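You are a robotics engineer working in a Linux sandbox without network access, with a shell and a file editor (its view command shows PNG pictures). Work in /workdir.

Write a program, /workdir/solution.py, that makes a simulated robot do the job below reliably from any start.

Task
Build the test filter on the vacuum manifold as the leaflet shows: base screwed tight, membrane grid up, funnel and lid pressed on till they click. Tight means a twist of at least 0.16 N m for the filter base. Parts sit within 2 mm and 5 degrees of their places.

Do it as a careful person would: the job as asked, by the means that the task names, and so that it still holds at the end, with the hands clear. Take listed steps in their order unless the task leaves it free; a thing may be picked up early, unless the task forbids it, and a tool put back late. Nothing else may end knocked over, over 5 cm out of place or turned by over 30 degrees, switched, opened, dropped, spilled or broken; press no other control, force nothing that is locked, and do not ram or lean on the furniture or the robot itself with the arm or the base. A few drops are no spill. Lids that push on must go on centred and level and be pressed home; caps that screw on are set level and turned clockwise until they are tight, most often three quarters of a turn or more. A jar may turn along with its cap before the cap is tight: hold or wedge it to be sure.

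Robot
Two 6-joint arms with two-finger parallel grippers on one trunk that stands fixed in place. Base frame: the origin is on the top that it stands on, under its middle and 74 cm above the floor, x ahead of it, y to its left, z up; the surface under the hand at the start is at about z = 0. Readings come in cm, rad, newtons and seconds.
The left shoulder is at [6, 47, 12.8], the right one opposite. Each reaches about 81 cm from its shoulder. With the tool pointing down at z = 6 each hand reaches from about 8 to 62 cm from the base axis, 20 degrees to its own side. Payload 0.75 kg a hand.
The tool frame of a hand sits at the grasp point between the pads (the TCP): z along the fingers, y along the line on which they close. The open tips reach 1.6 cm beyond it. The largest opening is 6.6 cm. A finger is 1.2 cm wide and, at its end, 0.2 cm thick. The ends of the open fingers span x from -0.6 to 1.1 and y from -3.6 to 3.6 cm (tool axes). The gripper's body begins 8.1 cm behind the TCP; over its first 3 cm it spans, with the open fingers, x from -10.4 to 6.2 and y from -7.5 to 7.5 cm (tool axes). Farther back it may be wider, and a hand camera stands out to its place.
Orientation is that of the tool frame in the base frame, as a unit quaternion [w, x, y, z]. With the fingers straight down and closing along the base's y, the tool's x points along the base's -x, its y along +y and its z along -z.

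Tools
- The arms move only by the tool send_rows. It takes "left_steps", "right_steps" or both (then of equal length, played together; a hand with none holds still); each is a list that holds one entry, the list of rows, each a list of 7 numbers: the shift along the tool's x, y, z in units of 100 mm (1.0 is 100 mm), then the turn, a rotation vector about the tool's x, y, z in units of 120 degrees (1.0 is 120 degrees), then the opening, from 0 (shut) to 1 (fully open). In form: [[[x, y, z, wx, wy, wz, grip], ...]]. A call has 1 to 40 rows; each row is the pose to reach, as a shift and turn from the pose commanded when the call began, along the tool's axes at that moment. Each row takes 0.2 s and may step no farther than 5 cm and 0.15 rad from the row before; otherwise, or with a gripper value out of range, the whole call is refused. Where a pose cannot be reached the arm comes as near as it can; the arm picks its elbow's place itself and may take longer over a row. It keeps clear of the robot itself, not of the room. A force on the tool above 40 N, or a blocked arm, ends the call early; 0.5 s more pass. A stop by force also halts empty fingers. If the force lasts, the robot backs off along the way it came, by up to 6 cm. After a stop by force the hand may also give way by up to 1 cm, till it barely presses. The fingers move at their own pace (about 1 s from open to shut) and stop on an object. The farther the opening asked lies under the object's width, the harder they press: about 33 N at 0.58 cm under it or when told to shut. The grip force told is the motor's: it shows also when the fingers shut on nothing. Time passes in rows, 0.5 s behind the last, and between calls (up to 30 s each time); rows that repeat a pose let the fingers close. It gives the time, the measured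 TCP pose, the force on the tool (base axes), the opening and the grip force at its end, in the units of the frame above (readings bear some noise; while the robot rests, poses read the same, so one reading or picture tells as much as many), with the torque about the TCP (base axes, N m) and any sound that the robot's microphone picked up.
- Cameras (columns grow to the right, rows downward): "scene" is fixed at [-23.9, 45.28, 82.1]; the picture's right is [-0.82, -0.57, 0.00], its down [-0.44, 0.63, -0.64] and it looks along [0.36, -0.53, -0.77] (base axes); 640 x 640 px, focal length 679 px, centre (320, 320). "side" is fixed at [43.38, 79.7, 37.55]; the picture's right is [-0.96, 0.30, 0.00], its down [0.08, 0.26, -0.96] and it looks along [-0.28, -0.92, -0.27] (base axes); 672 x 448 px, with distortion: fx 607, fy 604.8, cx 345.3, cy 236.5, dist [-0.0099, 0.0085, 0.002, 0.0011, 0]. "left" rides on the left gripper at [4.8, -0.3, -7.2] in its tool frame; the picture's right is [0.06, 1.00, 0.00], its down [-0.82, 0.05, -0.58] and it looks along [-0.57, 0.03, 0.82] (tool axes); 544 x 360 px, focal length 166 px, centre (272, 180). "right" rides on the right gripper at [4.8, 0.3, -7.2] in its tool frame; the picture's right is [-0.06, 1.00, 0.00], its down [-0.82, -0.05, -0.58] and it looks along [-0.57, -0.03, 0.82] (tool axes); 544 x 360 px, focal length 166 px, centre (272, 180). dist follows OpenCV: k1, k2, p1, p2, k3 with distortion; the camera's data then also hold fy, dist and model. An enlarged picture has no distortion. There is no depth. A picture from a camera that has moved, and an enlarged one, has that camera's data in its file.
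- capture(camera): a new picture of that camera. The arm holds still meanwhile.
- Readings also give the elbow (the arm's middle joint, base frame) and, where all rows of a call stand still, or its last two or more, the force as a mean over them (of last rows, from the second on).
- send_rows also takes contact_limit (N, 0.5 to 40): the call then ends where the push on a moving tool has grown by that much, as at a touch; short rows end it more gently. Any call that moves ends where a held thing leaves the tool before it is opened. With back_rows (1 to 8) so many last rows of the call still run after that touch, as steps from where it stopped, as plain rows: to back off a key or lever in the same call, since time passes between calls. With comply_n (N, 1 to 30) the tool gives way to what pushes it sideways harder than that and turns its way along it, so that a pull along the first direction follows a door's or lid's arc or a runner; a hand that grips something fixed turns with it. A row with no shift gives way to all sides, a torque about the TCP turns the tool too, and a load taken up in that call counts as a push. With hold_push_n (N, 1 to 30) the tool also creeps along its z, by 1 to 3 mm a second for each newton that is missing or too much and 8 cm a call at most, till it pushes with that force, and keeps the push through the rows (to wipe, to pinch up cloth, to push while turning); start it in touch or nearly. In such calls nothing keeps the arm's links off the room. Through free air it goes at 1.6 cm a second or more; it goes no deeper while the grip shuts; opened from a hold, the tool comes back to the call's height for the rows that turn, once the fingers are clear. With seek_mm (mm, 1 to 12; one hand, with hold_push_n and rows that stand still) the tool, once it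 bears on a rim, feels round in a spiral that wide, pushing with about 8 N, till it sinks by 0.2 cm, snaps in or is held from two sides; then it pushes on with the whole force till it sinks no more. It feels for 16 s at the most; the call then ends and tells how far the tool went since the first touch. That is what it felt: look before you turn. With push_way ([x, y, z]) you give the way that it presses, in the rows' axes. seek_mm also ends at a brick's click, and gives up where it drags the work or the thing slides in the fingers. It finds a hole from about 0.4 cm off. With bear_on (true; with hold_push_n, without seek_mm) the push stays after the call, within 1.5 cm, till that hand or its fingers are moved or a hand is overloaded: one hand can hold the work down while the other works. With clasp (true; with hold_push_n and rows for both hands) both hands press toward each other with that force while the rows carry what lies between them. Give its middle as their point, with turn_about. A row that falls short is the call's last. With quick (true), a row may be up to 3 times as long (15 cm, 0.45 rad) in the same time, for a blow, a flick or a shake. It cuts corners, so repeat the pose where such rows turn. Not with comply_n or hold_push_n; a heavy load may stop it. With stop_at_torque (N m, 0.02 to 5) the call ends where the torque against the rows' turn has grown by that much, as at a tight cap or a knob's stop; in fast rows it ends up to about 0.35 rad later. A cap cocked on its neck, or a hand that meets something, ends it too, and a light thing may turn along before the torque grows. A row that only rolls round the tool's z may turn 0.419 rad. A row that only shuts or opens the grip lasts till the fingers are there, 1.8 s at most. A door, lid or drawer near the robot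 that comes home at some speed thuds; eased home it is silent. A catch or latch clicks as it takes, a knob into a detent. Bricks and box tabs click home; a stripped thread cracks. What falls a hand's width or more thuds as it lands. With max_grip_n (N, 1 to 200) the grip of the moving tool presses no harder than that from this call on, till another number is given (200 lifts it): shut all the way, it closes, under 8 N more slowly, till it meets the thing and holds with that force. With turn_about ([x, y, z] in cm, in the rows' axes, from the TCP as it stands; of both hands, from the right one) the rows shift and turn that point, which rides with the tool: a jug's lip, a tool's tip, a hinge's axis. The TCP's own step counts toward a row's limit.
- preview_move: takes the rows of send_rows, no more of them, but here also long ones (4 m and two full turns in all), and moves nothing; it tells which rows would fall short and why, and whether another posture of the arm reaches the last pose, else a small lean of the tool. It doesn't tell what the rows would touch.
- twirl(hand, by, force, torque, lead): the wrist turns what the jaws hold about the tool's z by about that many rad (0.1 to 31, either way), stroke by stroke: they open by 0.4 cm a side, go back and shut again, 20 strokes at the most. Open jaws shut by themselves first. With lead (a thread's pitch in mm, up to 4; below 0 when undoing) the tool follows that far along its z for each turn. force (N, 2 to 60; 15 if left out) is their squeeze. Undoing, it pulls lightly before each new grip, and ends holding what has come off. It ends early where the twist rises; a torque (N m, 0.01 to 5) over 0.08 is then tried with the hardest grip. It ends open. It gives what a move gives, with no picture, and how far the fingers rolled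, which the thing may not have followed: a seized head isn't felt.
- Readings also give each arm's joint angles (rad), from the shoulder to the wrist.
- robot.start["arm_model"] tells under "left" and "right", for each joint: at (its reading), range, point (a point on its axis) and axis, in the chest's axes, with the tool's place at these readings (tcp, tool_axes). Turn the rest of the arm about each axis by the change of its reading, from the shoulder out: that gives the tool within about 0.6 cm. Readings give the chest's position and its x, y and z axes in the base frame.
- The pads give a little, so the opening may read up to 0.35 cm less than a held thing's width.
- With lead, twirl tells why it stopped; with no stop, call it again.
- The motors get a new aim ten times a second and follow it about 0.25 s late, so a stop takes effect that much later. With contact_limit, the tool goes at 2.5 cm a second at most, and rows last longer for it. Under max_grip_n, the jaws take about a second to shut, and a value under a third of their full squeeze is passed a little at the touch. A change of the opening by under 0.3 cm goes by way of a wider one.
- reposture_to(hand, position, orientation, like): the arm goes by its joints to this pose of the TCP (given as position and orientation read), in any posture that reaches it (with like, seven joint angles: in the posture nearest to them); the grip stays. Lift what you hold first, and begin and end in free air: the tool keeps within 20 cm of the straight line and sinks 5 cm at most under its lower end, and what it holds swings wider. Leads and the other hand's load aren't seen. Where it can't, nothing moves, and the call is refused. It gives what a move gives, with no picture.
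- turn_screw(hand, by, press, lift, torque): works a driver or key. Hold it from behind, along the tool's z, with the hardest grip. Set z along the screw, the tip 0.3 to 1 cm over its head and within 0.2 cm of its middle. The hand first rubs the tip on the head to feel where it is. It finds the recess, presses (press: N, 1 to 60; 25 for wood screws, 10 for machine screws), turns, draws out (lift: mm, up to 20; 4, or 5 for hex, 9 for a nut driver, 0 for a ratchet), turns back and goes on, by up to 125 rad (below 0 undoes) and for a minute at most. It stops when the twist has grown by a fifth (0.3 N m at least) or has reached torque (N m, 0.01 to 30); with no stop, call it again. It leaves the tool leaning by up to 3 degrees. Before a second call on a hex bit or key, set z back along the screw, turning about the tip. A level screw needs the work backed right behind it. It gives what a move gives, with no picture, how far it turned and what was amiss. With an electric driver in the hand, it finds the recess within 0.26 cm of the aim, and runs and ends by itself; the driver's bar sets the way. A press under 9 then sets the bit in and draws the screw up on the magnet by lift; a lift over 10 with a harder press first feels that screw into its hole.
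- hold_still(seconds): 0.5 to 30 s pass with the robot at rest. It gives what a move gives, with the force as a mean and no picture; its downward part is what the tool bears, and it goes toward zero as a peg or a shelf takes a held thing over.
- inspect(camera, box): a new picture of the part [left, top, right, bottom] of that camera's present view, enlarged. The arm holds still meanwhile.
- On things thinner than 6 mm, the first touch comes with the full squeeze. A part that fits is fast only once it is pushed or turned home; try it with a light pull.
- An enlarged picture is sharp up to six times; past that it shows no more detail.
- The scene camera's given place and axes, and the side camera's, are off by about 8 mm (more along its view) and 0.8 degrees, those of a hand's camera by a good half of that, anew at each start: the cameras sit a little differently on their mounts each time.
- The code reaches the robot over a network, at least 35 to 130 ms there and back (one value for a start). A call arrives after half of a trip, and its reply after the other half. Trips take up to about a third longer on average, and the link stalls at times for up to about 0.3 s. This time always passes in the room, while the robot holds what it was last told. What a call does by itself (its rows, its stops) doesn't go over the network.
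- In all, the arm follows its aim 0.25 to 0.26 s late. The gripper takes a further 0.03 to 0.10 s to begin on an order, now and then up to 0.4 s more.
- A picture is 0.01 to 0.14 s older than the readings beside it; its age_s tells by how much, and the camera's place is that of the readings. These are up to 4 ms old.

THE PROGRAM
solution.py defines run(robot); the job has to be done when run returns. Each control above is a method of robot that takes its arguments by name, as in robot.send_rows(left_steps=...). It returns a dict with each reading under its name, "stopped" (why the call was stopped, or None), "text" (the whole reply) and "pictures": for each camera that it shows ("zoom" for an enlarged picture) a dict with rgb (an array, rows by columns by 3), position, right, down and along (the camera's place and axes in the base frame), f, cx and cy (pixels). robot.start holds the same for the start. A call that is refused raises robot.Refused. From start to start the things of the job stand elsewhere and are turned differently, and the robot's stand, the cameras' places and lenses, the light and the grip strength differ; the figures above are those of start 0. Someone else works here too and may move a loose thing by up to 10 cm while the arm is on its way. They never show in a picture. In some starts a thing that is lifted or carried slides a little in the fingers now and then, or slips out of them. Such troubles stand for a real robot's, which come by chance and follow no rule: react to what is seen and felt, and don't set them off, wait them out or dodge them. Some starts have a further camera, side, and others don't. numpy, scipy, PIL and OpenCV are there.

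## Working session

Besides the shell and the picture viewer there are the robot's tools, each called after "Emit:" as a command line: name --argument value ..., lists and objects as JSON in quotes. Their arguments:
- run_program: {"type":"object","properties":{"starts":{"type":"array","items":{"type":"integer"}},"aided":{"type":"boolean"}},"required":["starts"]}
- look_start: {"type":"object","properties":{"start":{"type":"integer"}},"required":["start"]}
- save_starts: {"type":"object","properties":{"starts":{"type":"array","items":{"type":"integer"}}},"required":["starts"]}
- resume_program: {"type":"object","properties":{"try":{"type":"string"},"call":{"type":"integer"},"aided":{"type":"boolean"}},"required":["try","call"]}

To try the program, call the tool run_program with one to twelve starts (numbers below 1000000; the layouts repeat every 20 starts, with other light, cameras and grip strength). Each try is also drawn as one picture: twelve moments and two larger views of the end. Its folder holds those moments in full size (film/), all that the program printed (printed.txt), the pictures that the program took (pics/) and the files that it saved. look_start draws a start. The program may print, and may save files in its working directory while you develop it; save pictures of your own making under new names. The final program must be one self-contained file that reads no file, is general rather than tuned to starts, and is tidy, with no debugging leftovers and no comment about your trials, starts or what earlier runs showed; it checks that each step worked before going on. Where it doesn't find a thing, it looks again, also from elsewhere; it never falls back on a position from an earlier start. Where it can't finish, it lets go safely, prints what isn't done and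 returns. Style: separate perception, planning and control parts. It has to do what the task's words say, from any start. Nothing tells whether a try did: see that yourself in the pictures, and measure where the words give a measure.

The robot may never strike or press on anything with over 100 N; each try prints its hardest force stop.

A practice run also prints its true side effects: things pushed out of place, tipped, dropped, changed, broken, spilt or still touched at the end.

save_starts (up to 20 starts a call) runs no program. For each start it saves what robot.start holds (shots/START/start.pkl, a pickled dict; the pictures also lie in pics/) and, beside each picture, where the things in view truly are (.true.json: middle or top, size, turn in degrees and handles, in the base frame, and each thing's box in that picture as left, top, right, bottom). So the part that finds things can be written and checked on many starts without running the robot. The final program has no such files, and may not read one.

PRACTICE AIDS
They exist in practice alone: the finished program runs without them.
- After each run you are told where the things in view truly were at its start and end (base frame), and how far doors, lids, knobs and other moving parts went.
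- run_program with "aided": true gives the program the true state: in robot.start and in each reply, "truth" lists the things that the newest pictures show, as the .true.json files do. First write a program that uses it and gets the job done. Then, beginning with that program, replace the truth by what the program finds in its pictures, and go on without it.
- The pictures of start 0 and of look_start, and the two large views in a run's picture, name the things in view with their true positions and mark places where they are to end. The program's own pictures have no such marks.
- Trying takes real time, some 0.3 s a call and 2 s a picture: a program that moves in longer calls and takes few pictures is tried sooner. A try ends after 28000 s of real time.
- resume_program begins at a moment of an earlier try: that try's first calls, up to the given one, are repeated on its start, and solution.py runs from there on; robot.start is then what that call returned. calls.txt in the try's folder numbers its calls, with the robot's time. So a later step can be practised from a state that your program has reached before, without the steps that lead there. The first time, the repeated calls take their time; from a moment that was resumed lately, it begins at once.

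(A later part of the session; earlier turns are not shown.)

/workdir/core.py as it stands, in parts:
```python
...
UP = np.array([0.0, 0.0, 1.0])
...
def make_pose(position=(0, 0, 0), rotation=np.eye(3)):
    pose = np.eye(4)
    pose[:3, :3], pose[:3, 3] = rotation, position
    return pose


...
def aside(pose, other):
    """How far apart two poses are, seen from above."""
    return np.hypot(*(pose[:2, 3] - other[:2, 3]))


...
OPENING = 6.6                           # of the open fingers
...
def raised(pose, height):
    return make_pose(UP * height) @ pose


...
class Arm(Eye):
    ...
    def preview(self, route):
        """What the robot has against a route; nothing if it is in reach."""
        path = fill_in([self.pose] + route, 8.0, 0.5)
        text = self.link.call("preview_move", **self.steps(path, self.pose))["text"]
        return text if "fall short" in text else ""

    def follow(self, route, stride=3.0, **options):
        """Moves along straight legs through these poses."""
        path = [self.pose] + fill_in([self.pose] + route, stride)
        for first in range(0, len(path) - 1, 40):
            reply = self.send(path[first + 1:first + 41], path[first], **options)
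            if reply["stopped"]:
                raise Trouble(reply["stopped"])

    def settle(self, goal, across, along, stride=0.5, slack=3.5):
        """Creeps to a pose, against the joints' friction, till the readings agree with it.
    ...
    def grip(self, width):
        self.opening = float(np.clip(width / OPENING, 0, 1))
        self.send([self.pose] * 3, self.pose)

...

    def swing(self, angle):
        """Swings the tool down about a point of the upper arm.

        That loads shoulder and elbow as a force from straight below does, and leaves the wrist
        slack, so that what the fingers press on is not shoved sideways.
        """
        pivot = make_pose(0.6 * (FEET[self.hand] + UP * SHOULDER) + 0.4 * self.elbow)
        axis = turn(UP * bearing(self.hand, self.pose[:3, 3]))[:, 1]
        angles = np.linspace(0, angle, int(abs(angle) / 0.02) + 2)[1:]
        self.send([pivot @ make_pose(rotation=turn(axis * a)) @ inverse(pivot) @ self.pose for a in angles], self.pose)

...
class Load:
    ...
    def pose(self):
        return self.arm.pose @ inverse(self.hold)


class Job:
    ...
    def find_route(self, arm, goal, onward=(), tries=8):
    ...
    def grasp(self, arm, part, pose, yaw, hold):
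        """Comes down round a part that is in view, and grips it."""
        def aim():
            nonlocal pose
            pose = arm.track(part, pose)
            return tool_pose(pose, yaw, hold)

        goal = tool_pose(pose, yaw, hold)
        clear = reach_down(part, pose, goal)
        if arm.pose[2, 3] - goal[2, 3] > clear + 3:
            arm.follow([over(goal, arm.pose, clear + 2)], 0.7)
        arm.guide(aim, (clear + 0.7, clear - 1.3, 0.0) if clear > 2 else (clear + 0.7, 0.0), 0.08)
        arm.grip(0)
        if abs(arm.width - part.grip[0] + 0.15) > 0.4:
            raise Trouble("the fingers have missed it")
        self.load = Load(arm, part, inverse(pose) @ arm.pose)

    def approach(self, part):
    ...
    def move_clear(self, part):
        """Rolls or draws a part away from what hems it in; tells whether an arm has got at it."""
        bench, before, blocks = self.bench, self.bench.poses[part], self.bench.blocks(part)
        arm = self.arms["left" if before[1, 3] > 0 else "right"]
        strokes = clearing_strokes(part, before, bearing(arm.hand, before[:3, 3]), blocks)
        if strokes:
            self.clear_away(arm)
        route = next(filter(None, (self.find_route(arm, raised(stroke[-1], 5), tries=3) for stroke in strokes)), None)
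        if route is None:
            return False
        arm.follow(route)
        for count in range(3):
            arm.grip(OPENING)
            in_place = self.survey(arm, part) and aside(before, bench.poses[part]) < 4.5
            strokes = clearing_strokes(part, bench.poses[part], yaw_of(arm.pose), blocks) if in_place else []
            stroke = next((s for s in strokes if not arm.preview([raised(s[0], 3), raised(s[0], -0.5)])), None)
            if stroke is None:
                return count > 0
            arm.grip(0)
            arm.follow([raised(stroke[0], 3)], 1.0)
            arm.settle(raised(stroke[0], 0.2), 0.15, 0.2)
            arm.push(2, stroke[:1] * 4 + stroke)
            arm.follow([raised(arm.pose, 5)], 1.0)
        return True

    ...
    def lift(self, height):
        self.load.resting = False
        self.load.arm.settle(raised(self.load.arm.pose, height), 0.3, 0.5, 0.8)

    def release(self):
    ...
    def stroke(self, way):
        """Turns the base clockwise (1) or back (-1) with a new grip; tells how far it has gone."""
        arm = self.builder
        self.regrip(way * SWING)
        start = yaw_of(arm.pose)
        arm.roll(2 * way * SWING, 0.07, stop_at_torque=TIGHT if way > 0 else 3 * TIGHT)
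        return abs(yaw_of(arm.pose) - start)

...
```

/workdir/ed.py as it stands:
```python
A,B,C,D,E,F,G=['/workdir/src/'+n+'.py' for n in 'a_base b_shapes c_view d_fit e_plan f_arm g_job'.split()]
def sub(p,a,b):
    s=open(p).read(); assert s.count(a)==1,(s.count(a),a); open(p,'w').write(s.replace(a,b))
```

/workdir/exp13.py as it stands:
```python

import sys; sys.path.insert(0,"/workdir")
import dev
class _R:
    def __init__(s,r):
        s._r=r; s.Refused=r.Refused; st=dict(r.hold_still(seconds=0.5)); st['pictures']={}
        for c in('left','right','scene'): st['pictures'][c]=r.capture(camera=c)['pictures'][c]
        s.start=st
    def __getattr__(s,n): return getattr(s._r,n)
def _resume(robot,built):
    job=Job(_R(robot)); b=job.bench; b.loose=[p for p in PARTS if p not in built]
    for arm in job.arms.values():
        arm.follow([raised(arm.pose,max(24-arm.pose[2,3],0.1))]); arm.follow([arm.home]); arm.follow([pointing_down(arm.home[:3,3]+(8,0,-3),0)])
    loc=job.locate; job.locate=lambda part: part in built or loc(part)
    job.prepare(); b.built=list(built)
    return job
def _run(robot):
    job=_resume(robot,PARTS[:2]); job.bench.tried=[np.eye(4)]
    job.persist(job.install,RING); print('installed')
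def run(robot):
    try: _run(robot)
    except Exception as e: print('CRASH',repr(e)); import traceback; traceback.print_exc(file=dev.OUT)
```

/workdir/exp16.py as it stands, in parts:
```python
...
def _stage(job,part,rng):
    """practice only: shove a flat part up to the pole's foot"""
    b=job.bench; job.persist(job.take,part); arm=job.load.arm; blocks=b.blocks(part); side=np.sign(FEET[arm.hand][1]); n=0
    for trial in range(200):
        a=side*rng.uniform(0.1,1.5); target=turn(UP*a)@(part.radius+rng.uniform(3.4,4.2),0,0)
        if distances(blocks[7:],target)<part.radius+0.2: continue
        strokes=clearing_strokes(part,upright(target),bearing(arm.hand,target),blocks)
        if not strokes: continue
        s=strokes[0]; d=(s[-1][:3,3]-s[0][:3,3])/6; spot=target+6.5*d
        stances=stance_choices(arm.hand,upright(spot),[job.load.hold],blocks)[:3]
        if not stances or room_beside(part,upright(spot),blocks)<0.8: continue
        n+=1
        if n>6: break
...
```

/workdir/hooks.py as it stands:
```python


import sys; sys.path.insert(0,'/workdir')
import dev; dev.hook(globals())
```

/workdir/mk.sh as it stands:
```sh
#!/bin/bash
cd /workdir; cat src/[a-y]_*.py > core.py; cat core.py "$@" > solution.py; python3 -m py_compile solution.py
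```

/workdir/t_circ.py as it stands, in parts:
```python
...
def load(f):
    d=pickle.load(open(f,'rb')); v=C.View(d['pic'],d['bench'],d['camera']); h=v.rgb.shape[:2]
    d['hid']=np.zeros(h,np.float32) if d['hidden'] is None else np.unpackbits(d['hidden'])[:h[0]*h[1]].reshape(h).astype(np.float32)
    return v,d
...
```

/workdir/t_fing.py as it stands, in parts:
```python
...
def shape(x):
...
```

```bash
cd /workdir && ls runs/064_start355/pics | head -40; grep -aE "move_clear|seen right|ring_identify" runs/064_start355/log.txt | cut -c1-150 | head -50
```

```text
487_left.json
487_left.png
488_right.json
488_right.png
489_scene.json
489_scene.png
498_left.json
498_left.png
499_zoom.json
499_zoom.png
503_right.json
503_right.png
504_zoom.json
504_zoom.png
506_scene.json
506_scene.png
509_right.json
509_right.png
510_zoom.json
510_zoom.png
511_right.json
511_right.png
512_scene.json
512_scene.png
513_zoom.json
513_zoom.png
514_zoom.json
514_zoom.png
515_zoom.json
515_zoom.png
516_scene.json
516_scene.png
517_zoom.json
517_zoom.png
518_zoom.json
518_zoom.png
519_zoom.json
519_zoom.png
523_right.json
523_right.png
[26] seen right False 1 {}
[28]    f004_ring_identify sup 0.73 n 115 pos [ 3.99 -2.69 -0.08] d [-0.26  0.06 -0.08] tilt [0.7 0.3] T[5.0, -3.8] z0.0 tilt0 yaw-25.0
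[32]    f007_ring_identify sup 0.73 n 115 pos [ 3.99 -2.7  -0.08] d [-0.26  0.05 -0.08] tilt [0.7 0.3] T[5.0, -3.8] z0.0 tilt0 yaw-25.0
[34] move_clear
[38] seen right False 1 {'ring': [4.0, -2.7], 'funnel': [-0.2, 30.7], 'lid': [8.0, 13.7]}
[52] move_clear
[56] seen right False 1 {'ring': [4.0, -2.7], 'funnel': [-0.2, 30.7], 'lid': [8.0, 13.7]}
[68]    f010_ring_identify sup 0.59 n 92 pos [ 4.65 -2.08  1.29] d [ 0.05 -1.78  1.29] tilt [ 3.4 -1.1] T[5.0, -3.8] z0.0 tilt0 yaw-25.0
[68] seen right True 2 {'funnel': [-0.2, 30.7], 'lid': [8.0, 13.7], 'ring': [4.6, -2.1]}
[85] move_clear
[89] seen right False 1 {'funnel': [-0.2, 30.6], 'lid': [8.0, 13.7], 'ring': [4.6, -2.1]}
[101]    f013_ring_identify sup 0.62 n 98 pos [ 3.74 -2.24  1.16] d [ 0.54 -1.59  1.16] tilt [ 2.8 -0.4] T[5.0, -3.8] z0.0 tilt0 yaw-25.0
[101] seen right True 2 {'funnel': [-0.2, 30.6], 'lid': [8.0, 13.7], 'ring': [3.7, -2.2]}
[110] move_clear
[114] seen right False 1 {'funnel': [-0.2, 30.7], 'lid': [8.0, 13.7], 'ring': [3.7, -2.2]}
[126]    f016_ring_identify sup 0.36 n 56 pos [ 4.25 -1.04  0.02] d [ 0.   -1.09  0.02] tilt [0.3 0.1] T[5.0, -3.8] z0.0 tilt0 yaw-25.0
[126] seen right False 2 {'funnel': [-0.2, 30.7], 'lid': [8.0, 13.7]}
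[144] seen right False 1 {'funnel': [1.4, 30.4], 'lid': [9.7, 13.4]}
[156] seen right False 1 {'funnel': [1.5, 30.4], 'lid': [9.7, 13.4]}
[162]    f025_ring_identify sup 0.61 n 61 pos [ 5.8  -3.53 -0.61] d [-0.55  0.27 -0.61] tilt [ 0.6 -1.7] T[5.0, -3.8] z0.0 tilt0 yaw-25.0
[169] move_clear
[173] seen right False 1 {'funnel': [1.5, 30.4], 'lid': [9.8, 12.9], 'ring': [5.8, -3.5]}
[184] seen right False 1 {'funnel': [1.5, 30.4], 'lid': [9.8, 12.9]}
[201] seen right False 1 {'funnel': [1.5, 30.4], 'lid': [8.0, 13.7]}
[213] seen right False 1 {'funnel': [1.3, 30.4], 'lid': [9.8, 13.5]}
[225]    f035_ring_identify sup 0.52 n 82 pos [ 1.98 -2.86  0.64] d [ 0.53 -0.11  0.64] tilt [-0.2  1.9] T[5.0, -3.8] z0.0 tilt0 yaw-25.0
[225] seen right True 2 {'funnel': [1.3, 30.4], 'lid': [9.8, 12.9], 'ring': [2.0, -2.9]}
[231] move_clear
[235] seen right False 1 {'funnel': [1.3, 30.4], 'lid': [9.8, 12.9], 'ring': [2.0, -2.9]}
[247]    f036_ring_identify sup 0.34 n 53 pos [ 4.16 -1.    0.08] d [-0.44 -1.05  0.08] tilt [ 0.6 -0.4] T[5.0, -3.8] z0.0 tilt0 yaw-25.0
[247] seen right False 2 {'funnel': [1.3, 30.4], 'lid': [9.8, 12.9]}
[265] seen right False 1 {'funnel': [1.5, 30.4], 'lid': [9.8, 13.4]}
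[277] seen right False 1 {'funnel': [1.6, 30.3], 'lid': [9.8, 13.4]}
[288] seen right False 1 {'funnel': [1.6, 30.3], 'lid': [9.8, 13.0]}
[298] seen right False 1 {'funnel': [1.6, 30.3], 'lid': [9.8, 13.0]}
[307]    f051_ring_identify sup 0.73 n 115 pos [ 3.99 -2.69 -0.09] d [-0.26  0.06 -0.09] tilt [0.7 0.3] T[5.0, -3.8] z0.0 tilt0 yaw-25.0
[321] move_clear
[325] seen right False 1 {'funnel': [-0.2, 30.7], 'lid': [8.0, 13.7], 'ring': [4.0, -2.7]}
[337]    f052_ring_identify sup 0.55 n 87 pos [ 4.56 -2.21  1.49] d [-0.04 -1.91  1.49] tilt [ 2.5 -1. ] T[5.0, -3.8] z0.0 tilt0 yaw-25.0
[337] seen right True 2 {'funnel': [-0.2, 30.7], 'lid': [8.0, 13.7], 'ring': [4.6, -2.2]}
[354] move_clear
[358] seen right False 1 {'funnel': [-0.2, 30.6], 'lid': [8.0, 13.7], 'ring': [4.6, -2.2]}
[370]    f055_ring_identify sup 0.68 n 107 pos [ 3.72 -2.22  1.16] d [-0.18 -1.92  1.16] tilt [ 3.3 -0.2] T[5.0, -3.8] z0.0 tilt0 yaw-25.0
[370] seen right True 2 {'funnel': [-0.2, 30.6], 'lid': [8.0, 13.7], 'ring': [3.7, -2.2]}
[379] move_clear
[383] seen right False 1 {'funnel': [-0.2, 30.6], 'lid': [8.0, 13.7], 'ring': [3.7, -2.2]}
[395]    f058_ring_identify sup 0.36 n 57 pos [ 4.23 -1.07  0.  ] d [-0.02 -1.12  0.  ] tilt [0.6 0.4] T[5.0, -3.8] z0.0 tilt0 yaw-25.0
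[395] seen right False 2 {'funnel': [-0.2, 30.6], 'lid': [8.0, 13.7]}
```

```bash
cd /workdir && python3 -c "
import cv2,numpy as np
a=cv2.imread('runs/064_start355/pics/523_right.png'); b=cv2.imread('runs/064_start355/f010_ring_identify_survey.jpg') if False else cv2.imread(__import__('glob').glob('runs/064_start355/f010*')[0])
a=cv2.resize(a,None,fx=1.6,fy=1.6); b=cv2.resize(b,(int(b.shape[1]*a.shape[0]/b.shape[0]),a.shape[0]))
cv2.imwrite('tmp/v.png',np.hstack([a,b]))"; sed -n 95,135p src/c_view.py
```

```text
def grid(low, high, step):
    xs, ys = (np.arange(a, b + 1e-6, step) for a, b in zip(low, high))
    return np.stack([*np.meshgrid(xs, ys, indexing="ij"), np.zeros((len(xs), len(ys)))], axis=-1)


def silhouette(part, spots, eye, grow):
    """Points along the outline that the part has from the eye at each spot, grown outward."""
    toward = eye - spots
    heading = np.arctan2(toward[..., 1], toward[..., 0])[..., None]
    reach = np.linalg.norm(toward[..., :2], axis=-1, keepdims=True)
    near = np.arccos(np.minimum(part.radius / np.maximum(reach, 1e-3), 1.0))
    around = np.linspace(-np.pi, np.pi, 20, endpoint=False) + 0 * heading
    heights = np.where(abs(around) < near, *part.band)
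    if part is FUNNEL:
        flank = np.tile(np.linspace(*part.band, 6)[1:-1], 2) + 0 * heading
        around = np.concatenate([around, near * np.repeat([-1, 1], 4)], axis=-1)
        heights = np.concatenate([heights, flank], axis=-1)
    radius = part.radius + grow
    offsets = [radius * np.cos(heading + around), radius * np.sin(heading + around), heights]
    return spots[..., None, :] + np.stack(offsets, axis=-1)


def rate_spots(view, part, spots):
    """How much each spot looks like the part's place: its colour within, the bench around."""
    eye = view.camera[:3, 3]
    inset = {RING: 0.2, FUNNEL: 0.5}.get(part, 0.35)
    edge = view.share(part.colour, silhouette(part, spots, eye, -inset))
    around = view.share("bench", silhouette(part, spots, eye, 0.55))
    core = silhouette(part, spots, eye, -1.1)
    filling = 1 - view.share("bench", core) if part is RING else view.share(part.colour, core)
    return (edge * around).mean(-1) * (0.3 + 0.7 * edge.mean(-1)) * filling.mean(-1)


def search_part(view, part, spots, free, floor):
    """The free spots of a grid where the part may be, the likeliest first."""
    scores = np.zeros(free.shape)
    scores[free] = rate_spots(view, part, spots[free])
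    found = (scores == maximum_filter(scores, 13)) & (scores > floor)
    return spots[found][np.argsort(-scores[found])]
```

View /workdir/tmp/v.png

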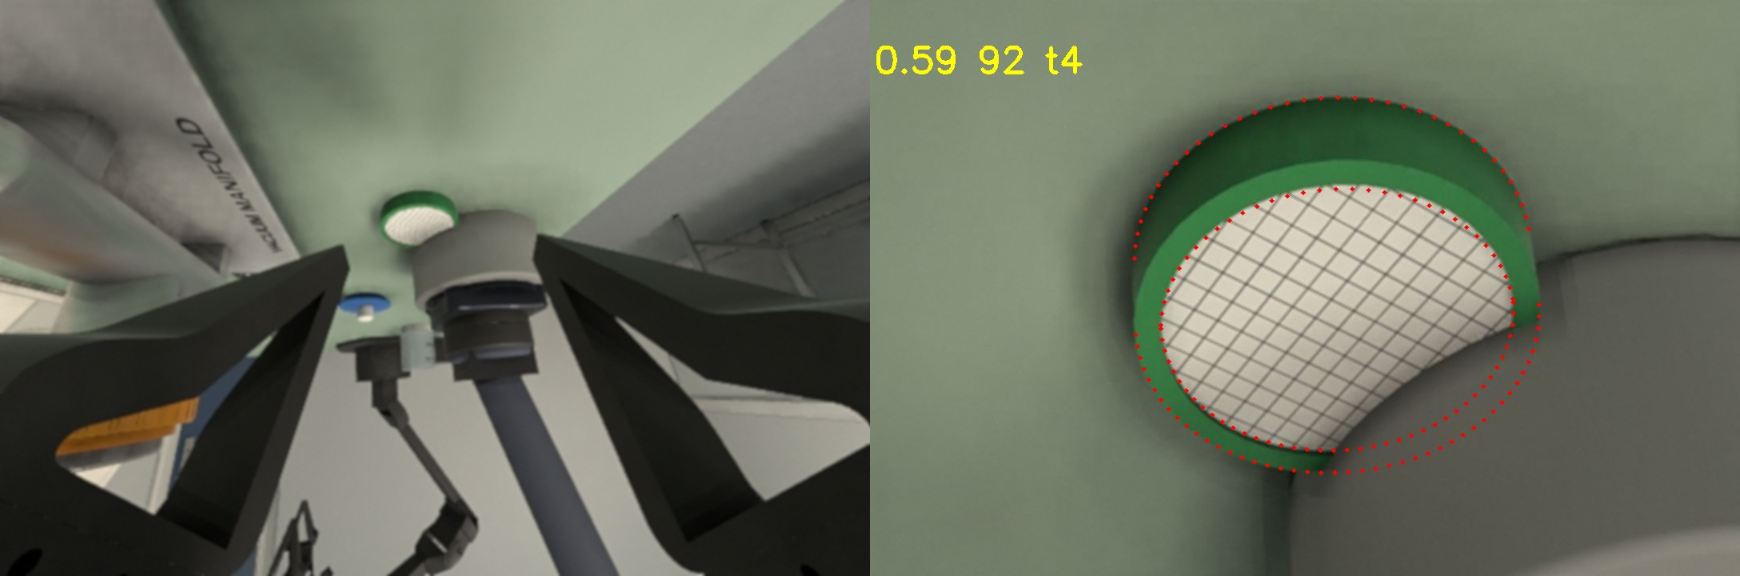

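```bash
cd /workdir && python3 - <<'E'
from ed import *
sub(G,'''        route = next(filter(None, (self.find_route(arm, raised(stroke[-1], 5), tries=3) for stroke in strokes)), None)
''','''        lookouts = [raised(stroke[len(stroke) // 2], 8) for stroke in strokes]
        route = next(filter(None, (self.find_route(arm, lookout, tries=3) for lookout in lookouts)), None)
''')
sub(G,'''            arm.follow([raised(arm.pose, 5)], 1.0)
        return True''','''            arm.follow([raised(arm.pose, 5), raised(stroke[len(stroke) // 2], 8)], 1.0)
        return True''')
E
./mk.sh exp13.py hooks.py
```

```text
(no output)
```

Emit:
resume_program --try "057_start355" --call 443 --aided true

```text
start 355: the program ran to its end; ended at 872 s after 393 calls; force stops 0; side effects: none; picture: runs/065_start355/film.png
truly, at the start (base frame, cm): support disc middle [19.9, 12.5, 0.5], turned 85.0 degrees; membrane ring middle [9.0, -8.5, 0.5], turned -27.0 degrees; filter base middle [17.2, -22.2, 1.8], turned 120.0 degrees; filter funnel middle [0.4, 29.7, 3.8], turned -39.0 degrees; vented lid middle [8.9, 12.8, 1.3], turned -94.0 degrees; leaflet middle [43.3, 7.0, 13.3], turned -79.0 degrees
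truly, at the end (base frame, cm): support disc middle [18.0, -5.0, 11.2], turned 36.0 degrees; membrane ring middle [5.0, -3.8, 0.5], turned -25.0 degrees; filter base middle [18.0, -5.0, 9.3], turned 53.0 degrees; filter funnel middle [0.4, 29.7, 3.8], turned -39.0 degrees; vented lid middle [8.9, 12.8, 1.3], turned -94.0 degrees; leaflet middle [43.3, 7.0, 13.3], turned -79.0 degrees
membrane ring: neither arm gets at it
membrane ring: neither arm gets at it
membrane ring: neither arm gets at it
membrane ring: neither arm gets at it
membrane ring: neither arm gets at it
membrane ring: neither arm gets at it
membrane ring: neither arm gets at it
membrane ring: it was not found on the bench
membrane ring: neither arm gets at it
CRASH Trouble('the membrane ring could not be fitted')
```

```bash
cd /workdir && cp final_v4.py solution.py; grep -aA12 -m3 "move_clear" runs/065_start355/log.txt | cut -c1-230
```

```text
[34] move_clear
[36]       . r 23 [5.28, -7.39, 10.99] [0.8, 0.3, 4.7] [-0.16, 0.05, 0.08] 6.58
[37]       . r 3 [5.28, -7.41, 10.87] [0.0, -1.6, 4.6] [-0.19, 0.02, 0.14] 6.58
[39]    f010_ring_identify sup 0.58 n 91 pos [ 4.8  -2.28  1.11] d [-0.15 -1.28  1.11] tilt [ 3.2 -1.4] T[5.0, -3.8] z0.0 tilt0 yaw-25.0
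[39] seen right True 2 {'ring': [4.8, -2.3], 'funnel': [-0.1, 30.7], 'lid': [8.1, 13.7]}
[40] preview short: row 2 (row 2: the arm would meet the robot's body; short by 3.7 cm and 0.017 rad; no clear posture reaches the last pose from here)
[41] preview short: row 2 (row 2: the arm would meet the robot's body; short by 3.6 cm and 0.0 rad; no clear posture reaches the last pose from here)
[42] preview short: row 2, 3 (row 2: the arm would meet the robot's body; short by 1.2 cm and 0.122 rad; no clear posture reaches the last pose from here)
[43] preview short: row 2, 3, 4 (row 2: the arm would meet the robot's body; short by 1.4 cm and 0.262 rad; no clear posture reaches the last pose from here)
[44] preview short: row 2, 3 (row 2: the arm would meet the robot's body; short by 2.0 cm and 0.297 rad; no clear posture reaches the last pose from here)
[45] preview short: row 2, 3, 4 (row 2: the arm would meet the robot's body; short by 1.4 cm and 0.244 rad; no clear posture reaches the last pose from here)
[46]       . r 3 [5.28, -7.46, 10.78] [0.8, -0.4, 4.0] [-0.18, 0.02, 0.12] 6.58
[46] over right [ 4.8  -2.28  1.11] None 0 calls
--
[62] move_clear
[64]       . r 19 [5.91, -9.13, 10.83] [0.4, 0.0, 5.0] [-0.16, -0.05, 0.01] 6.58
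[65]       . r 3 [5.86, -9.1, 10.75] [0.9, -1.1, 4.8] [-0.19, -0.07, 0.04] 6.58
[67]    f013_ring_identify sup 0.57 n 90 pos [ 4.12 -2.46  1.14] d [-0.13 -1.11  1.14] tilt [ 2.7 -1. ] T[5.0, -3.8] z0.0 tilt0 yaw-25.0
[67] seen right True 2 {'ring': [4.1, -2.5], 'funnel': [-0.1, 30.7], 'lid': [9.5, 12.5]}
[68] preview short: row 1, 2 (row 1: the arm would meet the robot's body; short by 0.4 cm and 0.0 rad; no clear posture reaches the last pose from here)
[69] preview short: row 2 (row 2: the arm would meet the robot's body; short by 3.7 cm and 0.0 rad; no clear posture reaches the last pose from here)
[70] preview short: row 1, 2 (row 1: the arm would meet the robot's body; short by 1.4 cm and 0.052 rad; no clear posture reaches the last pose from here)
[71] preview short: row 2, 3 (row 2: the arm would meet the robot's body; short by 2.3 cm and 0.157 rad; no clear posture reaches the last pose from here)
[72] preview short: row 2, 3, 4 (row 2: the arm would meet the robot's body; short by 1.5 cm and 0.227 rad; no clear posture reaches the last pose from here)
[72] !!! install neither arm gets at it
[72] recover
[73]       . r 3 [5.87, -9.13, 10.67] [0.2, -0.8, 3.5] [-0.2, -0.03, 0.06] 6.58
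--
[94] move_clear
[96]       . r 21 [5.6, -7.3, 11.46] [0.3, -6.3, 1.9] [-0.19, 0.0, 0.12] 6.58
[97]       . r 3 [5.59, -7.27, 11.47] [0.4, -5.4, 0.8] [-0.14, 0.05, 0.07] 6.58
[99]    f017_ring_identify sup 0.57 n 90 pos [ 4.7  -2.19  1.1 ] d [ 0.1  -1.89  1.1 ] tilt [ 3.3 -1.1] T[5.0, -3.8] z0.0 tilt0 yaw-25.0
[99] seen right True 2 {'funnel': [-0.1, 30.6], 'lid': [8.1, 13.7], 'ring': [4.7, -2.2]}
[100] preview short: row 1, 2 (row 1: the arm would meet the robot's body; short by 0.8 cm and 0.035 rad; no clear posture reaches the last pose from here)
[101] preview short: row 2 (row 2: the arm would meet the robot's body; short by 3.3 cm and 0.0 rad; no clear posture reaches the last pose from here)
[102] preview short: row 2, 3 (row 2: the arm would meet the robot's body; short by 2.0 cm and 0.157 rad; no clear posture reaches the last pose from here)
[103] preview short: row 2, 3, 4 (row 2: the arm would meet the robot's body; short by 1.4 cm and 0.244 rad; no clear posture reaches the last pose from here)
[104] preview short: row 2, 3 (row 2: the arm would meet the robot's body; short by 2.6 cm and 0.332 rad; no clear posture reaches the last pose from here)
[105] preview short: row 2, 3, 4 (row 2: the arm would meet the robot's body; short by 1.4 cm and 0.227 rad; no clear posture reaches the last pose from here)
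[105] !!! install neither arm gets at it
[105] recover
```

```bash
cd /workdir && python3 - <<'E'
from ed import *
sub(G,'''            stroke = next((s for s in strokes if not arm.preview([raised(s[0], 3), raised(s[0], -0.5)])), None)
            if stroke is None:
                return count > 0
            arm.grip(0)
''','''            arm.grip(0)
            stroke = next((s for s in strokes if not arm.preview([raised(s[0], 3), raised(s[0], -0.5)])), None)
            if stroke is None:
                return count > 0
''')
E
./mk.sh exp13.py hooks.py
```

```text
(no output)
```

Emit:
resume_program --try "057_start355" --call 443 --aided true

```text
start 355: the program ran to its end; ended at 592 s after 208 calls; force stops 0; side effects: none; picture: runs/066_start355/film.png
truly, at the start (base frame, cm): support disc middle [19.9, 12.5, 0.5], turned 85.0 degrees; membrane ring middle [9.0, -8.5, 0.5], turned -27.0 degrees; filter base middle [17.2, -22.2, 1.8], turned 120.0 degrees; filter funnel middle [0.4, 29.7, 3.8], turned -39.0 degrees; vented lid middle [8.9, 12.8, 1.3], turned -94.0 degrees; leaflet middle [43.3, 7.0, 13.3], turned -79.0 degrees
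truly, at the end (base frame, cm): support disc middle [18.0, -5.0, 11.2], turned 35.0 degrees; membrane ring middle [18.0, -4.9, 11.6], turned -120.0 degrees; filter base middle [18.0, -5.0, 9.3], turned 53.0 degrees; filter funnel middle [0.4, 29.7, 3.8], turned -39.0 degrees; vented lid middle [8.9, 12.8, 1.3], turned -94.0 degrees; leaflet middle [43.3, 7.0, 13.3], turned -79.0 degrees
installed
```

```bash
cd /workdir && grep -aE "move_clear|seen right|ring_identify|preview|hold_push|grasp|over " runs/066_start355/log.txt | cut -c1-190 | head -40; sed -i 's/rng.uniform(3.4,4.2)/rng.uniform(3.8,4.8)/' exp16.py; ./mk.sh exp16.py hooks.py
```

```text
[26] seen right False 1 {}
[28]    f004_ring_identify sup 0.73 n 115 pos [ 4.02 -2.71 -0.09] d [-0.23  0.04 -0.09] tilt [0.7 0.3] T[5.0, -3.8] z0.0 tilt0 yaw-25.0
[32]    f007_ring_identify sup 0.73 n 115 pos [ 4.02 -2.71 -0.08] d [-0.23  0.04 -0.08] tilt [0.7 0.3] T[5.0, -3.8] z0.0 tilt0 yaw-25.0
[34] move_clear
[39]    f010_ring_identify sup 0.58 n 91 pos [ 4.79 -2.29  1.1 ] d [-0.16 -1.29  1.1 ] tilt [ 3.2 -1.3] T[5.0, -3.8] z0.0 tilt0 yaw-25.0
[39] seen right True 2 {'ring': [4.8, -2.3], 'funnel': [-0.1, 30.7], 'lid': [8.1, 13.7]}
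[41] preview short: row 2 (row 2: the arm would meet the robot's body; short by 2.5 cm and 0.0 rad; no clear posture reaches the last pose from here)
[52] CALL  {'hold_push_n': 2}   [6.85, -9.36, 2.71] [-1.9, 10.2, 4.4] [0.1, -0.17, -0.15] 0.0
[56]    f011_ring_identify sup 0.94 n 148 pos [ 6.09 -6.9   0.72] d [ 0.09 -0.65  0.72] tilt [ 4.  -1.3] T[6.3, -8.5] z0.0 tilt0 yaw-26.0
[56] seen right True 2 {'ring': [6.1, -6.9], 'funnel': [-0.1, 30.7], 'lid': [8.1, 13.7]}
[60] over right [ 6.09 -6.9   0.72] yaw 105 lean 0 2 calls
[62]    f012_ring_identify sup 0.85 n 133 pos [ 4.49 -7.    0.08] d [-0.11 -0.05  0.08] tilt [3.2 1.4] T[6.3, -8.5] z0.0 tilt0 yaw-26.0
[62] seen right True 2 {'ring': [4.5, -7.0], 'funnel': [-0.1, 30.7], 'lid': [8.1, 13.7]}
[63] preview short: row 2, 3 (row 2: the arm would meet the robot's body; short by 1.3 cm and 0.017 rad; no clear posture reaches the last pose from here; it does with the tool turned by [-0
[65] preview short: row 6 (row 6: the arm would meet the robot's body; short by 0.7 cm and 0.0 rad; no clear posture reaches the last pose from here; it does with the tool turned by [-0.017,
[66] preview short: row 5, 6 (row 5: the arm would meet the robot's body; short by 2.1 cm and 0.0 rad; no clear posture reaches the last pose from here; it does with the tool turned by [0.05
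[67] preview short: row 6, 7 (row 6: the arm would meet the robot's body; short by 1.1 cm and 0.0 rad; no clear posture reaches the last pose from here; it does with the tool turned by [0.24
[69] over right [ 4.49 -7.    0.08] yaw 92 lean 20 5 calls
[71]    f013_ring_identify sup 0.98 n 154 pos [ 5.13 -7.01  0.5 ] d [-0.17 -0.41  0.5 ] tilt [ 3.4 -0.1] T[6.3, -8.5] z0.0 tilt0 yaw-26.0
[71] seen right True 2 {'ring': [5.1, -7.0], 'funnel': [-0.1, 30.7], 'lid': [8.1, 13.7]}
[72] grasp
[108] over right [ 27. -26.   0.] yaw 45 lean 20 2 calls
[131]    f023_ring_identify sup 0.32 n 50 pos [ 25.76 -25.6    0.  ] d [ 0.16 -0.1   0.  ] tilt [ 0.6 -1.2] T[27.2, -26.6] z0.0 tilt0 yaw-73.0
[134] over right [ 27.11 -25.88   0.32] yaw 45 lean 0 2 calls
[136]    f024_ring_identify sup 0.94 n 147 pos [ 26.8  -25.02   0.14] d [ 0.15 -0.22  0.14] tilt [ 2.5 -1.5] T[27.2, -26.6] z0.0 tilt0 yaw-73.0
[136] seen right True 2 {'funnel': [-0.1, 30.6], 'lid': [8.1, 13.7], 'ring': [26.8, -25.0]}
[137] grasp
```

Emit:
run_program --starts '[364,365,366,367,368,369]' --aided true

```text
start 364: the program ran to its end; ended at 1156 s after 2501 calls; force stops 0; side effects: test membrane is still touched; picture: runs/067_start364/film.png
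truly, at the start (base frame, cm): support disc middle [24.1, 39.6, 0.5], turned -73.0 degrees; membrane ring middle [5.7, -9.3, 0.5], turned 128.0 degrees; filter base middle [20.1, -17.1, 1.8], turned -146.0 degrees; filter funnel middle [9.1, 12.6, 3.8], turned 50.0 degrees; vented lid middle [16.2, 28.8, 1.3], turned 50.0 degrees
truly, at the end (base frame, cm): support disc middle [18.0, 5.0, 11.2], turned -141.0 degrees; membrane ring middle [3.3, 5.0, 2.0], turned -130.0 degrees; filter base middle [18.0, 5.0, 9.3], turned 0.0 degrees; filter funnel middle [9.1, 12.6, 3.8], turned 50.0 degrees; vented lid middle [16.2, 28.8, 1.3], turned 50.0 degrees; leaflet middle [41.8, -1.8, 13.3], turned -88.0 degrees
(staging) the left arm has no clear route
(staging) the left arm has no clear route
(staging) the left arm has no clear route
>> membrane ring [3.4 5.2] membrane ring: there is no room to put it down
CRASH Abort()

start 365: the program ran to its end; ended at 991 s after 1110 calls; force stops 3, the hardest at 40 N; side effects: none; picture: runs/067_start365/film.png
truly, at the start (base frame, cm): support disc middle [1.5, 8.7, 0.5], turned -96.0 degrees; membrane ring middle [25.8, -7.9, 0.5], turned -130.0 degrees; filter base middle [15.4, -15.4, 1.8], turned 73.0 degrees; filter funnel middle [3.7, -11.6, 3.8], turned -136.0 degrees; vented lid middle [24.7, 19.9, 1.3], turned 10.0 degrees; leaflet middle [47.2, -3.9, 13.3], turned -96.0 degrees
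truly, at the end (base frame, cm): support disc middle [18.0, 5.0, 11.2], turned 61.0 degrees; membrane ring middle [11.3, 27.3, 0.5], turned -99.0 degrees; filter base middle [18.0, 5.0, 9.3], turned 130.0 degrees; filter funnel middle [3.7, -11.6, 3.8], turned -136.0 degrees; vented lid middle [24.7, 19.9, 1.3], turned 10.0 degrees
>> support disc [5.7 2.3] r 6.1 tried 0 moves 1 calls 145
>> support disc [ 4.4 10.8] r 11.7 tried 0 moves 0 calls 31
>> membrane ring [ 1.4 13.2] membrane ring: it is not seen clearly
r 13.3 tried 1 moves 0 calls 52
>> membrane ring [ 1.8 12.9] r 13.0 tried 0 moves 0 calls 26

start 366: the program ran to its end; ended at 1120 s after 2501 calls; force stops 0; side effects: test frit is still touched; picture: runs/067_start366/film.png
truly, at the start (base frame, cm): support disc middle [7.4, 10.0, 0.5], turned -177.0 degrees; membrane ring middle [11.3, -23.1, 0.5], turned -93.0 degrees; filter base middle [10.8, -7.4, 1.8], turned 85.0 degrees; filter funnel middle [15.4, 16.0, 3.8], turned -48.0 degrees; vented lid middle [35.7, 10.1, 1.3], turned 85.0 degrees; leaflet middle [43.6, -18.9, 13.3], turned -91.0 degrees
truly, at the end (base frame, cm): support disc middle [2.3, -5.8, 0.6], turned -159.0 degrees; membrane ring middle [11.3, -23.1, 0.5], turned -93.0 degrees; filter base middle [18.0, -5.0, 9.3], turned 97.0 degrees; filter funnel middle [15.4, 16.0, 3.8], turned -48.0 degrees; vented lid middle [35.7, 10.1, 1.3], turned 85.0 degrees; leaflet middle [43.6, -18.9, 13.3], turned -91.0 degrees
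>> support disc [ 2.9 -5.7] r 6.4 tried 1 moves 1 calls 148
>> support disc [ 2.4 -5.7] CRASH Abort()

start 367: the program ran to its end; ended at 1330 s after 1380 calls; force stops 0; side effects: none; picture: runs/067_start367/film.png
truly, at the start (base frame, cm): support disc middle [15.5, -33.2, 0.5], turned 70.0 degrees; membrane ring middle [30.1, 22.3, 0.5], turned 76.0 degrees; filter base middle [20.6, 4.8, 1.8], turned 36.0 degrees; filter funnel middle [28.2, -21.6, 3.8], turned -65.0 degrees; vented lid middle [30.2, -8.8, 1.3], turned 12.0 degrees
truly, at the end (base frame, cm): support disc middle [2.4, 5.1, 0.5], turned 84.0 degrees; membrane ring middle [30.1, 22.3, 0.5], turned 76.0 degrees; filter base middle [12.0, 5.0, 9.3], turned 100.0 degrees; filter funnel middle [28.2, -21.6, 3.8], turned -65.0 degrees; vented lid middle [30.2, -8.8, 1.3], turned 12.0 degrees
>> support disc [2.4 5.1] support disc: neither arm gets at it
support disc: neither arm gets at it
support disc: it was not found on the bench
support disc: neither arm gets at it
support disc: neither arm gets at it
support disc: it was not found on the bench
support disc: neither arm gets at it
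support disc: neither arm gets at it
support disc: it was not found on the bench
CRASH Trouble('the support disc could not be fitted')

start 368: the program ran to its end; ended at 1956 s after 2501 calls; force stops 0; side effects: none; picture: runs/067_start368/film.png
truly, at the start (base frame, cm): support disc middle [7.1, -10.0, 0.5], turned 51.0 degrees; membrane ring middle [18.5, -21.1, 0.5], turned 75.0 degrees; filter base middle [29.5, -31.5, 1.8], turned -149.0 degrees; filter funnel middle [22.0, 22.3, 3.8], turned 17.0 degrees; vented lid middle [9.5, 14.9, 1.3], turned -28.0 degrees; leaflet middle [39.1, 2.0, 13.3], turned -88.0 degrees
truly, at the end (base frame, cm): support disc middle [3.2, -1.0, 0.5], turned 65.0 degrees; membrane ring middle [18.5, -21.1, 0.5], turned 75.0 degrees; filter base middle [18.0, -5.0, 9.3], turned -167.0 degrees; filter funnel middle [22.0, 22.3, 3.8], turned 17.0 degrees; vented lid middle [9.5, 14.9, 1.3], turned -28.0 degrees; leaflet middle [39.1, 2.0, 13.3], turned -88.0 degrees
support disc: it is not seen clearly
support disc: it is not where it was seen
support disc: it was not found on the bench
support disc: it was not found on the bench
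support disc: it was not found on the bench
support disc: it was not found on the bench
support disc: it was not found on the bench
support disc: it was not found on the bench
support disc: it was not found on the bench
(staging) the support disc could not be fitted
support disc: it was not found on the bench
support disc: it was not found on the bench
support disc: it was not found on the bench
support disc: it was not found on the bench
support disc: it was not found on the bench
support disc: it was not found on the bench
support disc: it was not found on the bench
support disc: it was not found on the bench
support disc: it was not found on the bench
(staging) the support disc could not be fitted
support disc: it was not found on the bench
CRASH Abort()

start 369: the program ran to its end; ended at 1330 s after 1381 calls; force stops 1, the hardest at 40 N; side effects: none; picture: runs/067_start369/film.png
truly, at the start (base frame, cm): support disc middle [9.4, -5.5, 0.5], turned -36.0 degrees; membrane ring middle [10.2, -17.2, 0.5], turned 62.0 degrees; filter base middle [2.4, -29.6, 1.8], turned -68.0 degrees; filter funnel middle [16.0, 29.9, 3.8], turned 58.0 degrees; vented lid middle [9.9, 5.3, 1.3], turned -101.0 degrees; leaflet middle [42.8, -15.9, 13.3], turned -90.0 degrees
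truly, at the end (base frame, cm): support disc middle [18.0, -5.0, 11.3], turned -81.0 degrees; membrane ring middle [18.8, -29.8, 0.5], turned 155.0 degrees; filter base middle [18.0, -5.0, 9.4], turned -42.0 degrees; filter funnel middle [16.0, 29.9, 3.8], turned 58.0 degrees; vented lid middle [9.9, 5.3, 1.3], turned -101.0 degrees; leaflet middle [42.8, -15.9, 13.3], turned -90.0 degrees
>> support disc [  2.3 -13.9] r 14.1 tried 1 moves 0 calls 121
>> support disc [ 6.9 -2.5] support disc: neither arm gets at it
r 7.3 tried 0 moves 1 calls 323
(staging) stopped in row 11 (right hand): the held thing left the tool; the commanded pose is now the measured one
>> membrane ring [ 4.  -5.5] r 6.8 tried 0 moves 1 calls 103
```

```bash
cd /workdir && cp final_v4.py solution.py; for s in 364 366; do echo == $s; grep -anE "STAGED|move_clear|grasp|put_down|!!!" runs/067_start$s/log.txt | cut -c1-130 | tail -14; done
```

```text
== 364
458:[398] grasp
568:[498] grasp
591:[516] put_down
633:[554] grasp
736:[646] grasp
839:[731] grasp
937:[819] grasp
1051:[919] STAGED [3.4 5.2 0. ]
1063:[931] grasp
1097:[960] put_down
2620:[2472] !!! put_down there is no room to put it down
2623:[2473] put_down
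2665:    self.put_down()
2670:  File "solution.py", line 1432, in put_down
== 366
35:[38] grasp
362:[303] grasp
460:[386] STAGED [ 2.9 -5.7  0. ]
532:[468] move_clear
563:[500] grasp
604:[534] put_down
647:[573] grasp
740:[652] STAGED [ 2.4 -5.7  0. ]
820:[743] grasp
905:[819] put_down
2610:    self.put_down()
2615:  File "solution.py", line 1432, in put_down
```

```bash
cd /workdir && sed -n '1085,1106p' runs/067_start364/log.txt | cut -c1-260; echo; sed -n '893,912p' runs/067_start366/log.txt | cut -c1-260; sed -n '1097,2620p' runs/067_start364/log.txt | grep -a preview | sed -E 's/^\[[0-9]+\] //; s/[0-9.]+//g' | cut -c1-150 | sort | uniq -c | sort -rn | head -5
```

```text
[951] CALL    ["left hand out of reach, approached as far as the arm can: row 1 (row 1: the arm would meet the robot's body; short by 0."] [3.98, 6.18, 2.06] [0.8, 0.4, -5.0] [-0.19, -0.12, 0.03] 4.73
[952] CALL    ["left hand out of reach, approached as far as the arm can: row 1 (row 1: the arm would meet the robot's body; short by 0."] [3.98, 6.16, 2.09] [0.0, 0.6, -4.7] [-0.16, -0.11, 0.05] 4.73
[953] CALL    ["left hand out of reach, approached as far as the arm can: row 1 (row 1: the arm would meet the robot's body; short by 0."] [3.99, 6.15, 2.1] [0.8, -0.5, -3.6] [-0.13, -0.11, 0.01] 4.73
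[954] CALL    ["left hand out of reach, approached as far as the arm can: row 1 (row 1: the arm would meet the robot's body; short by 0."] [3.99, 6.13, 2.12] [-0.6, -0.3, -3.9] [-0.12, -0.13, 0.02] 4.73
[955] CALL    ["left hand out of reach, approached as far as the arm can: row 1 (row 1: the arm would meet the robot's body; short by 0."] [3.99, 6.11, 2.15] [0.5, -1.7, -4.4] [-0.12, -0.1, 0.04] 4.73
[956] CALL    ["left hand out of reach, approached as far as the arm can: row 1 (row 1: the arm would meet the robot's body; short by 0."] [3.98, 6.1, 2.17] [0.5, -1.0, -4.0] [-0.13, -0.1, 0.05] 4.73
[957] CALL    ["left hand out of reach, approached as far as the arm can: row 1 (row 1: the arm would meet the robot's body; short by 0."] [3.98, 6.08, 2.19] [-0.5, -1.3, -4.3] [-0.13, -0.1, 0.04] 4.73
[958] CALL    ["left hand out of reach, approached as far as the arm can: row 1 (row 1: the arm would meet the robot's body; short by 0."] [3.98, 6.07, 2.21] [-0.2, -1.0, -5.0] [-0.1, -0.09, -0.01] 4.73
[959] CALL    ["left hand out of reach, approached as far as the arm can: row 1 (row 1: the arm would meet the robot's body; short by 0."] [3.97, 6.04, 2.24] [-0.7, -1.0, -3.1] [-0.1, -0.07, 0.01] 4.73
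[959]    settle 16 err mm [ -0.2  -1.2 -11.5] deg 0.9
[960]    f187_ring_measure_hold sup 0.68 n 90 pos [3.58 5.87 0.37] d [-0.11  0.18  0.  ] tilt [ 0.7 -0. ] T[3.3, 5.3] z0.8 tilt1 yaw-131.0
[960]    hold [-0.24  0.01  1.87] [19.8  0.1] 4.73
[960] put_down
[961] preview hort: row 1, 2 (row 1: the arm would meet the robot's body; short by 6.9 cm and 0.0 rad; another posture of the arm reaches the last pose)
[962] preview hort: row 1, 2 (row 1: the arm would meet the robot's body; short by 6.9 cm and 0.0 rad; another posture of the arm reaches the last pose)
[963] preview hort: row 1, 2 (row 1: the arm would meet the robot's body; short by 6.9 cm and 0.0 rad; another posture of the arm reaches the last pose)
[964] preview hort: row 1, 2 (row 1: the arm would meet the robot's body; short by 6.9 cm and 0.0 rad; another posture of the arm reaches the last pose)
[965] preview hort: row 1, 2 (row 1: the arm would meet the robot's body; short by 6.9 cm and 0.0 rad; another posture of the arm reaches the last pose)
[966] preview hort: row 1, 2 (row 1: the arm would meet the robot's body; short by 6.9 cm and 0.0 rad; another posture of the arm reaches the last pose)
[967] preview hort: row 1, 2 (row 1: the arm would meet the robot's body; short by 6.9 cm and 0.0 rad; another posture of the arm reaches the last pose)
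[968] preview hort: row 1, 2, 3 (row 1: the arm would meet the robot's body; short by 6.0 cm and 0.0 rad; another posture of the arm reaches the last pose)
[969] preview hort: row 1, 2 (row 1: the arm would meet the robot's body; short by 6.9 cm and 0.0 rad; another posture of the arm reaches the last pose)

[810] CALL    ["right hand out of reach, approached as far as the arm can: row 1 (row 1: the arm would meet the robot's body; short by 0"] [2.09, -6.1, 2.18] [-0.8, 0.5, -0.2] [0.05, -0.06, -0.07] 4.08
[811] CALL    ["right hand out of reach, approached as far as the arm can: row 1 (row 1: the arm would meet the robot's body; short by 0"] [2.1, -6.1, 2.17] [-1.0, 0.7, -0.2] [0.07, -0.05, -0.04] 4.08
[812] CALL    ["right hand out of reach, approached as far as the arm can: row 1 (row 1: the arm would meet the robot's body; short by 0"] [2.1, -6.1, 2.17] [0.0, 0.7, 0.9] [0.07, -0.05, -0.09] 4.08
[813] CALL    ["right hand out of reach, approached as far as the arm can: row 1 (row 1: the arm would meet the robot's body; short by 0"] [2.1, -6.1, 2.17] [-0.8, 1.1, -0.3] [0.08, -0.04, -0.09] 4.08
[814] CALL    ["right hand out of reach, approached as far as the arm can: row 1 (row 1: the arm would meet the robot's body; short by 0"] [2.1, -6.11, 2.17] [-0.6, 0.7, -0.4] [0.03, -0.05, -0.08] 4.08
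[815] CALL    ["right hand out of reach, approached as far as the arm can: row 1 (row 1: the arm would meet the robot's body; short by 0"] [2.11, -6.11, 2.17] [-0.9, 1.1, 0.5] [0.1, -0.04, -0.09] 4.08
[816] CALL    ["right hand out of reach, approached as far as the arm can: row 1 (row 1: the arm would meet the robot's body; short by 0"] [2.11, -6.11, 2.17] [0.1, 1.6, 0.3] [0.08, -0.01, -0.08] 4.08
[817] CALL    ["right hand out of reach, approached as far as the arm can: row 1 (row 1: the arm would meet the robot's body; short by 0"] [2.11, -6.12, 2.17] [-0.6, 0.1, 0.7] [0.07, -0.02, -0.07] 4.08
[818] CALL    ["right hand out of reach, approached as far as the arm can: row 1 (row 1: the arm would meet the robot's body; short by 0"] [2.11, -6.12, 2.17] [-0.4, 0.9, 0.0] [0.06, -0.01, -0.11] 4.08
[818]    settle 16 err mm [  0.4  -0.7 -20.2] deg 0.0
[819]    f221_disc_measure_hold sup 0.54 n 32 pos [ 1.51 -5.6  -0.02] d [-0.16  0.03 -0.04] tilt [-1.2  2.8] T[2.3, -5.8] z0.0 tilt0 yaw-160.0
[819]    hold [0.83 0.01 2.2 ] [-30.1  -0.4] 4.08
[819] put_down
[820] preview short: row 1 (row 1: the arm would meet the robot's body; short by 3.9 cm and 0.0 rad; another posture of the arm reaches the last pose)
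[821] preview short: row 1 (row 1: the arm would meet the robot's body; short by 3.9 cm and 0.0 rad; another posture of the arm reaches the last pose)
[822] preview short: row 1 (row 1: the arm would meet the robot's body; short by 3.9 cm and 0.0 rad; another posture of the arm reaches the last pose)
[823] preview short: row 1 (row 1: the arm would meet the robot's body; short by 3.9 cm and 0.0 rad; another posture of the arm reaches the last pose)
[824] preview short: row 1, 2 (row 1: the arm would meet the robot's body; short by 4.9 cm and 0.0 rad; another posture of the arm reaches the last pose)
[825] preview short: row 1, 2 (row 1: the arm would meet the robot's body; short by 4.9 cm and 0.0 rad; another posture of the arm reaches the last pose)
[826] preview short: row 1, 2 (row 1: the arm would meet the robot's body; short by 4.9 cm and 0.0 rad; another posture of the arm reaches the last pose)
    998 preview hort: row ,  (row : the arm would meet the robot's body; short by  cm and  rad; another posture of the arm reaches the last pose)
    401 preview hort: row , ,  (row : the arm would meet the robot's body; short by  cm and  rad; another posture of the arm reaches the last pose)
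    113 preview hort: row , , ,  (row : the arm would meet the robot's body; short by  cm and  rad; another posture of the arm reaches the last pose)
```

```bash
cd /workdir && python3 - <<'E'
from ed import *
sub(F,'''    def swing(self, angle):''','''    def back_out(self):
        """Leaves the margin that the robot keeps round its pole: within it, the tool may not even rise."""
        for _ in range(4):
            distance = aside(self.pose, np.eye(4))
            if distance < 10 and self.preview([raised(self.pose, 3)]):
                self.follow([make_pose(self.pose[:3, 3] * (1, 1, 0) / distance + 0.5 * UP) @ self.pose])

    def swing(self, angle):''')
sub(G,'''        self.load.resting = False
        self.load.arm.settle(''','''        self.load.resting = False
        self.load.arm.back_out()
        self.load.arm.settle(''')
sub(G,'''                arm.grip(OPENING)
                arm.settle(raised(arm.pose, 3), 0.3, 0.6)''','''                arm.back_out()
                arm.grip(OPENING)
                arm.settle(raised(arm.pose, 3), 0.3, 0.6)''')
E
cat > exp18.py <<'E'

import sys; sys.path.insert(0,"/workdir")
import dev
class _R:
    def __init__(s,r):
        s._r=r; s.Refused=r.Refused; st=dict(r.hold_still(seconds=0.5)); st['pictures']={}
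        for c in('left','right','scene'): st['pictures'][c]=r.capture(camera=c)['pictures'][c]
        s.start=st
    def __getattr__(s,n): return getattr(s._r,n)
def run(robot):
    job=Job(_R(robot)); arm=min(job.arms.values(),key=lambda a:a.pose[2,3]); arm.opening=0.0
    print(arm.pose[:3,3].round(1),arm.width); arm.back_out(); print(arm.pose[:3,3].round(1),arm.width)
    arm.settle(raised(arm.pose,2),0.3,0.5,0.8); print(arm.pose[:3,3].round(1),arm.width, 'objection:',arm.preview([raised(arm.pose,10)])[:200])
E
./mk.sh exp18.py hooks.py; grep -n -m3 preview_move <(sed -n '790,$p' runs/067_start366/calls.txt) | cut -c1-120;  grep -n -m3 preview_move <(sed -n '935,$p' runs/067_start364/calls.txt) | cut -c1-120
```

```text
31:820 824.8 s preview_move
32:821 824.9 s preview_move
33:822 825.0 s preview_move
27:961 880.3 s preview_move
28:962 880.4 s preview_move
29:963 880.5 s preview_move
```

Emit:
resume_program --try "067_start366" --call 819 --aided true

```text
start 366: the program ran to its end; ended at 830 s after 13 calls; force stops 0; side effects: test frit is still touched; picture: runs/068_start366/film.png
truly, at the start (base frame, cm): support disc middle [7.4, 10.0, 0.5], turned -177.0 degrees; membrane ring middle [11.3, -23.1, 0.5], turned -93.0 degrees; filter base middle [10.8, -7.4, 1.8], turned 85.0 degrees; filter funnel middle [15.4, 16.0, 3.8], turned -48.0 degrees; vented lid middle [35.7, 10.1, 1.3], turned 85.0 degrees; leaflet middle [43.6, -18.9, 13.3], turned -91.0 degrees
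truly, at the end (base frame, cm): support disc middle [2.6, -6.6, 2.4], turned -160.0 degrees; membrane ring middle [11.3, -23.1, 0.5], turned -93.0 degrees; filter base middle [18.0, -5.0, 9.3], turned 97.0 degrees; filter funnel middle [15.4, 16.0, 3.8], turned -48.0 degrees; vented lid middle [35.7, 10.1, 1.3], turned 85.0 degrees; leaflet middle [43.6, -18.9, 13.3], turned -91.0 degrees
[ 2.1 -6.1  2.2] 4.06
[ 2.4 -6.9  2.2] 4.09
[ 2.6 -6.9  4. ] 4.09 objection:
```

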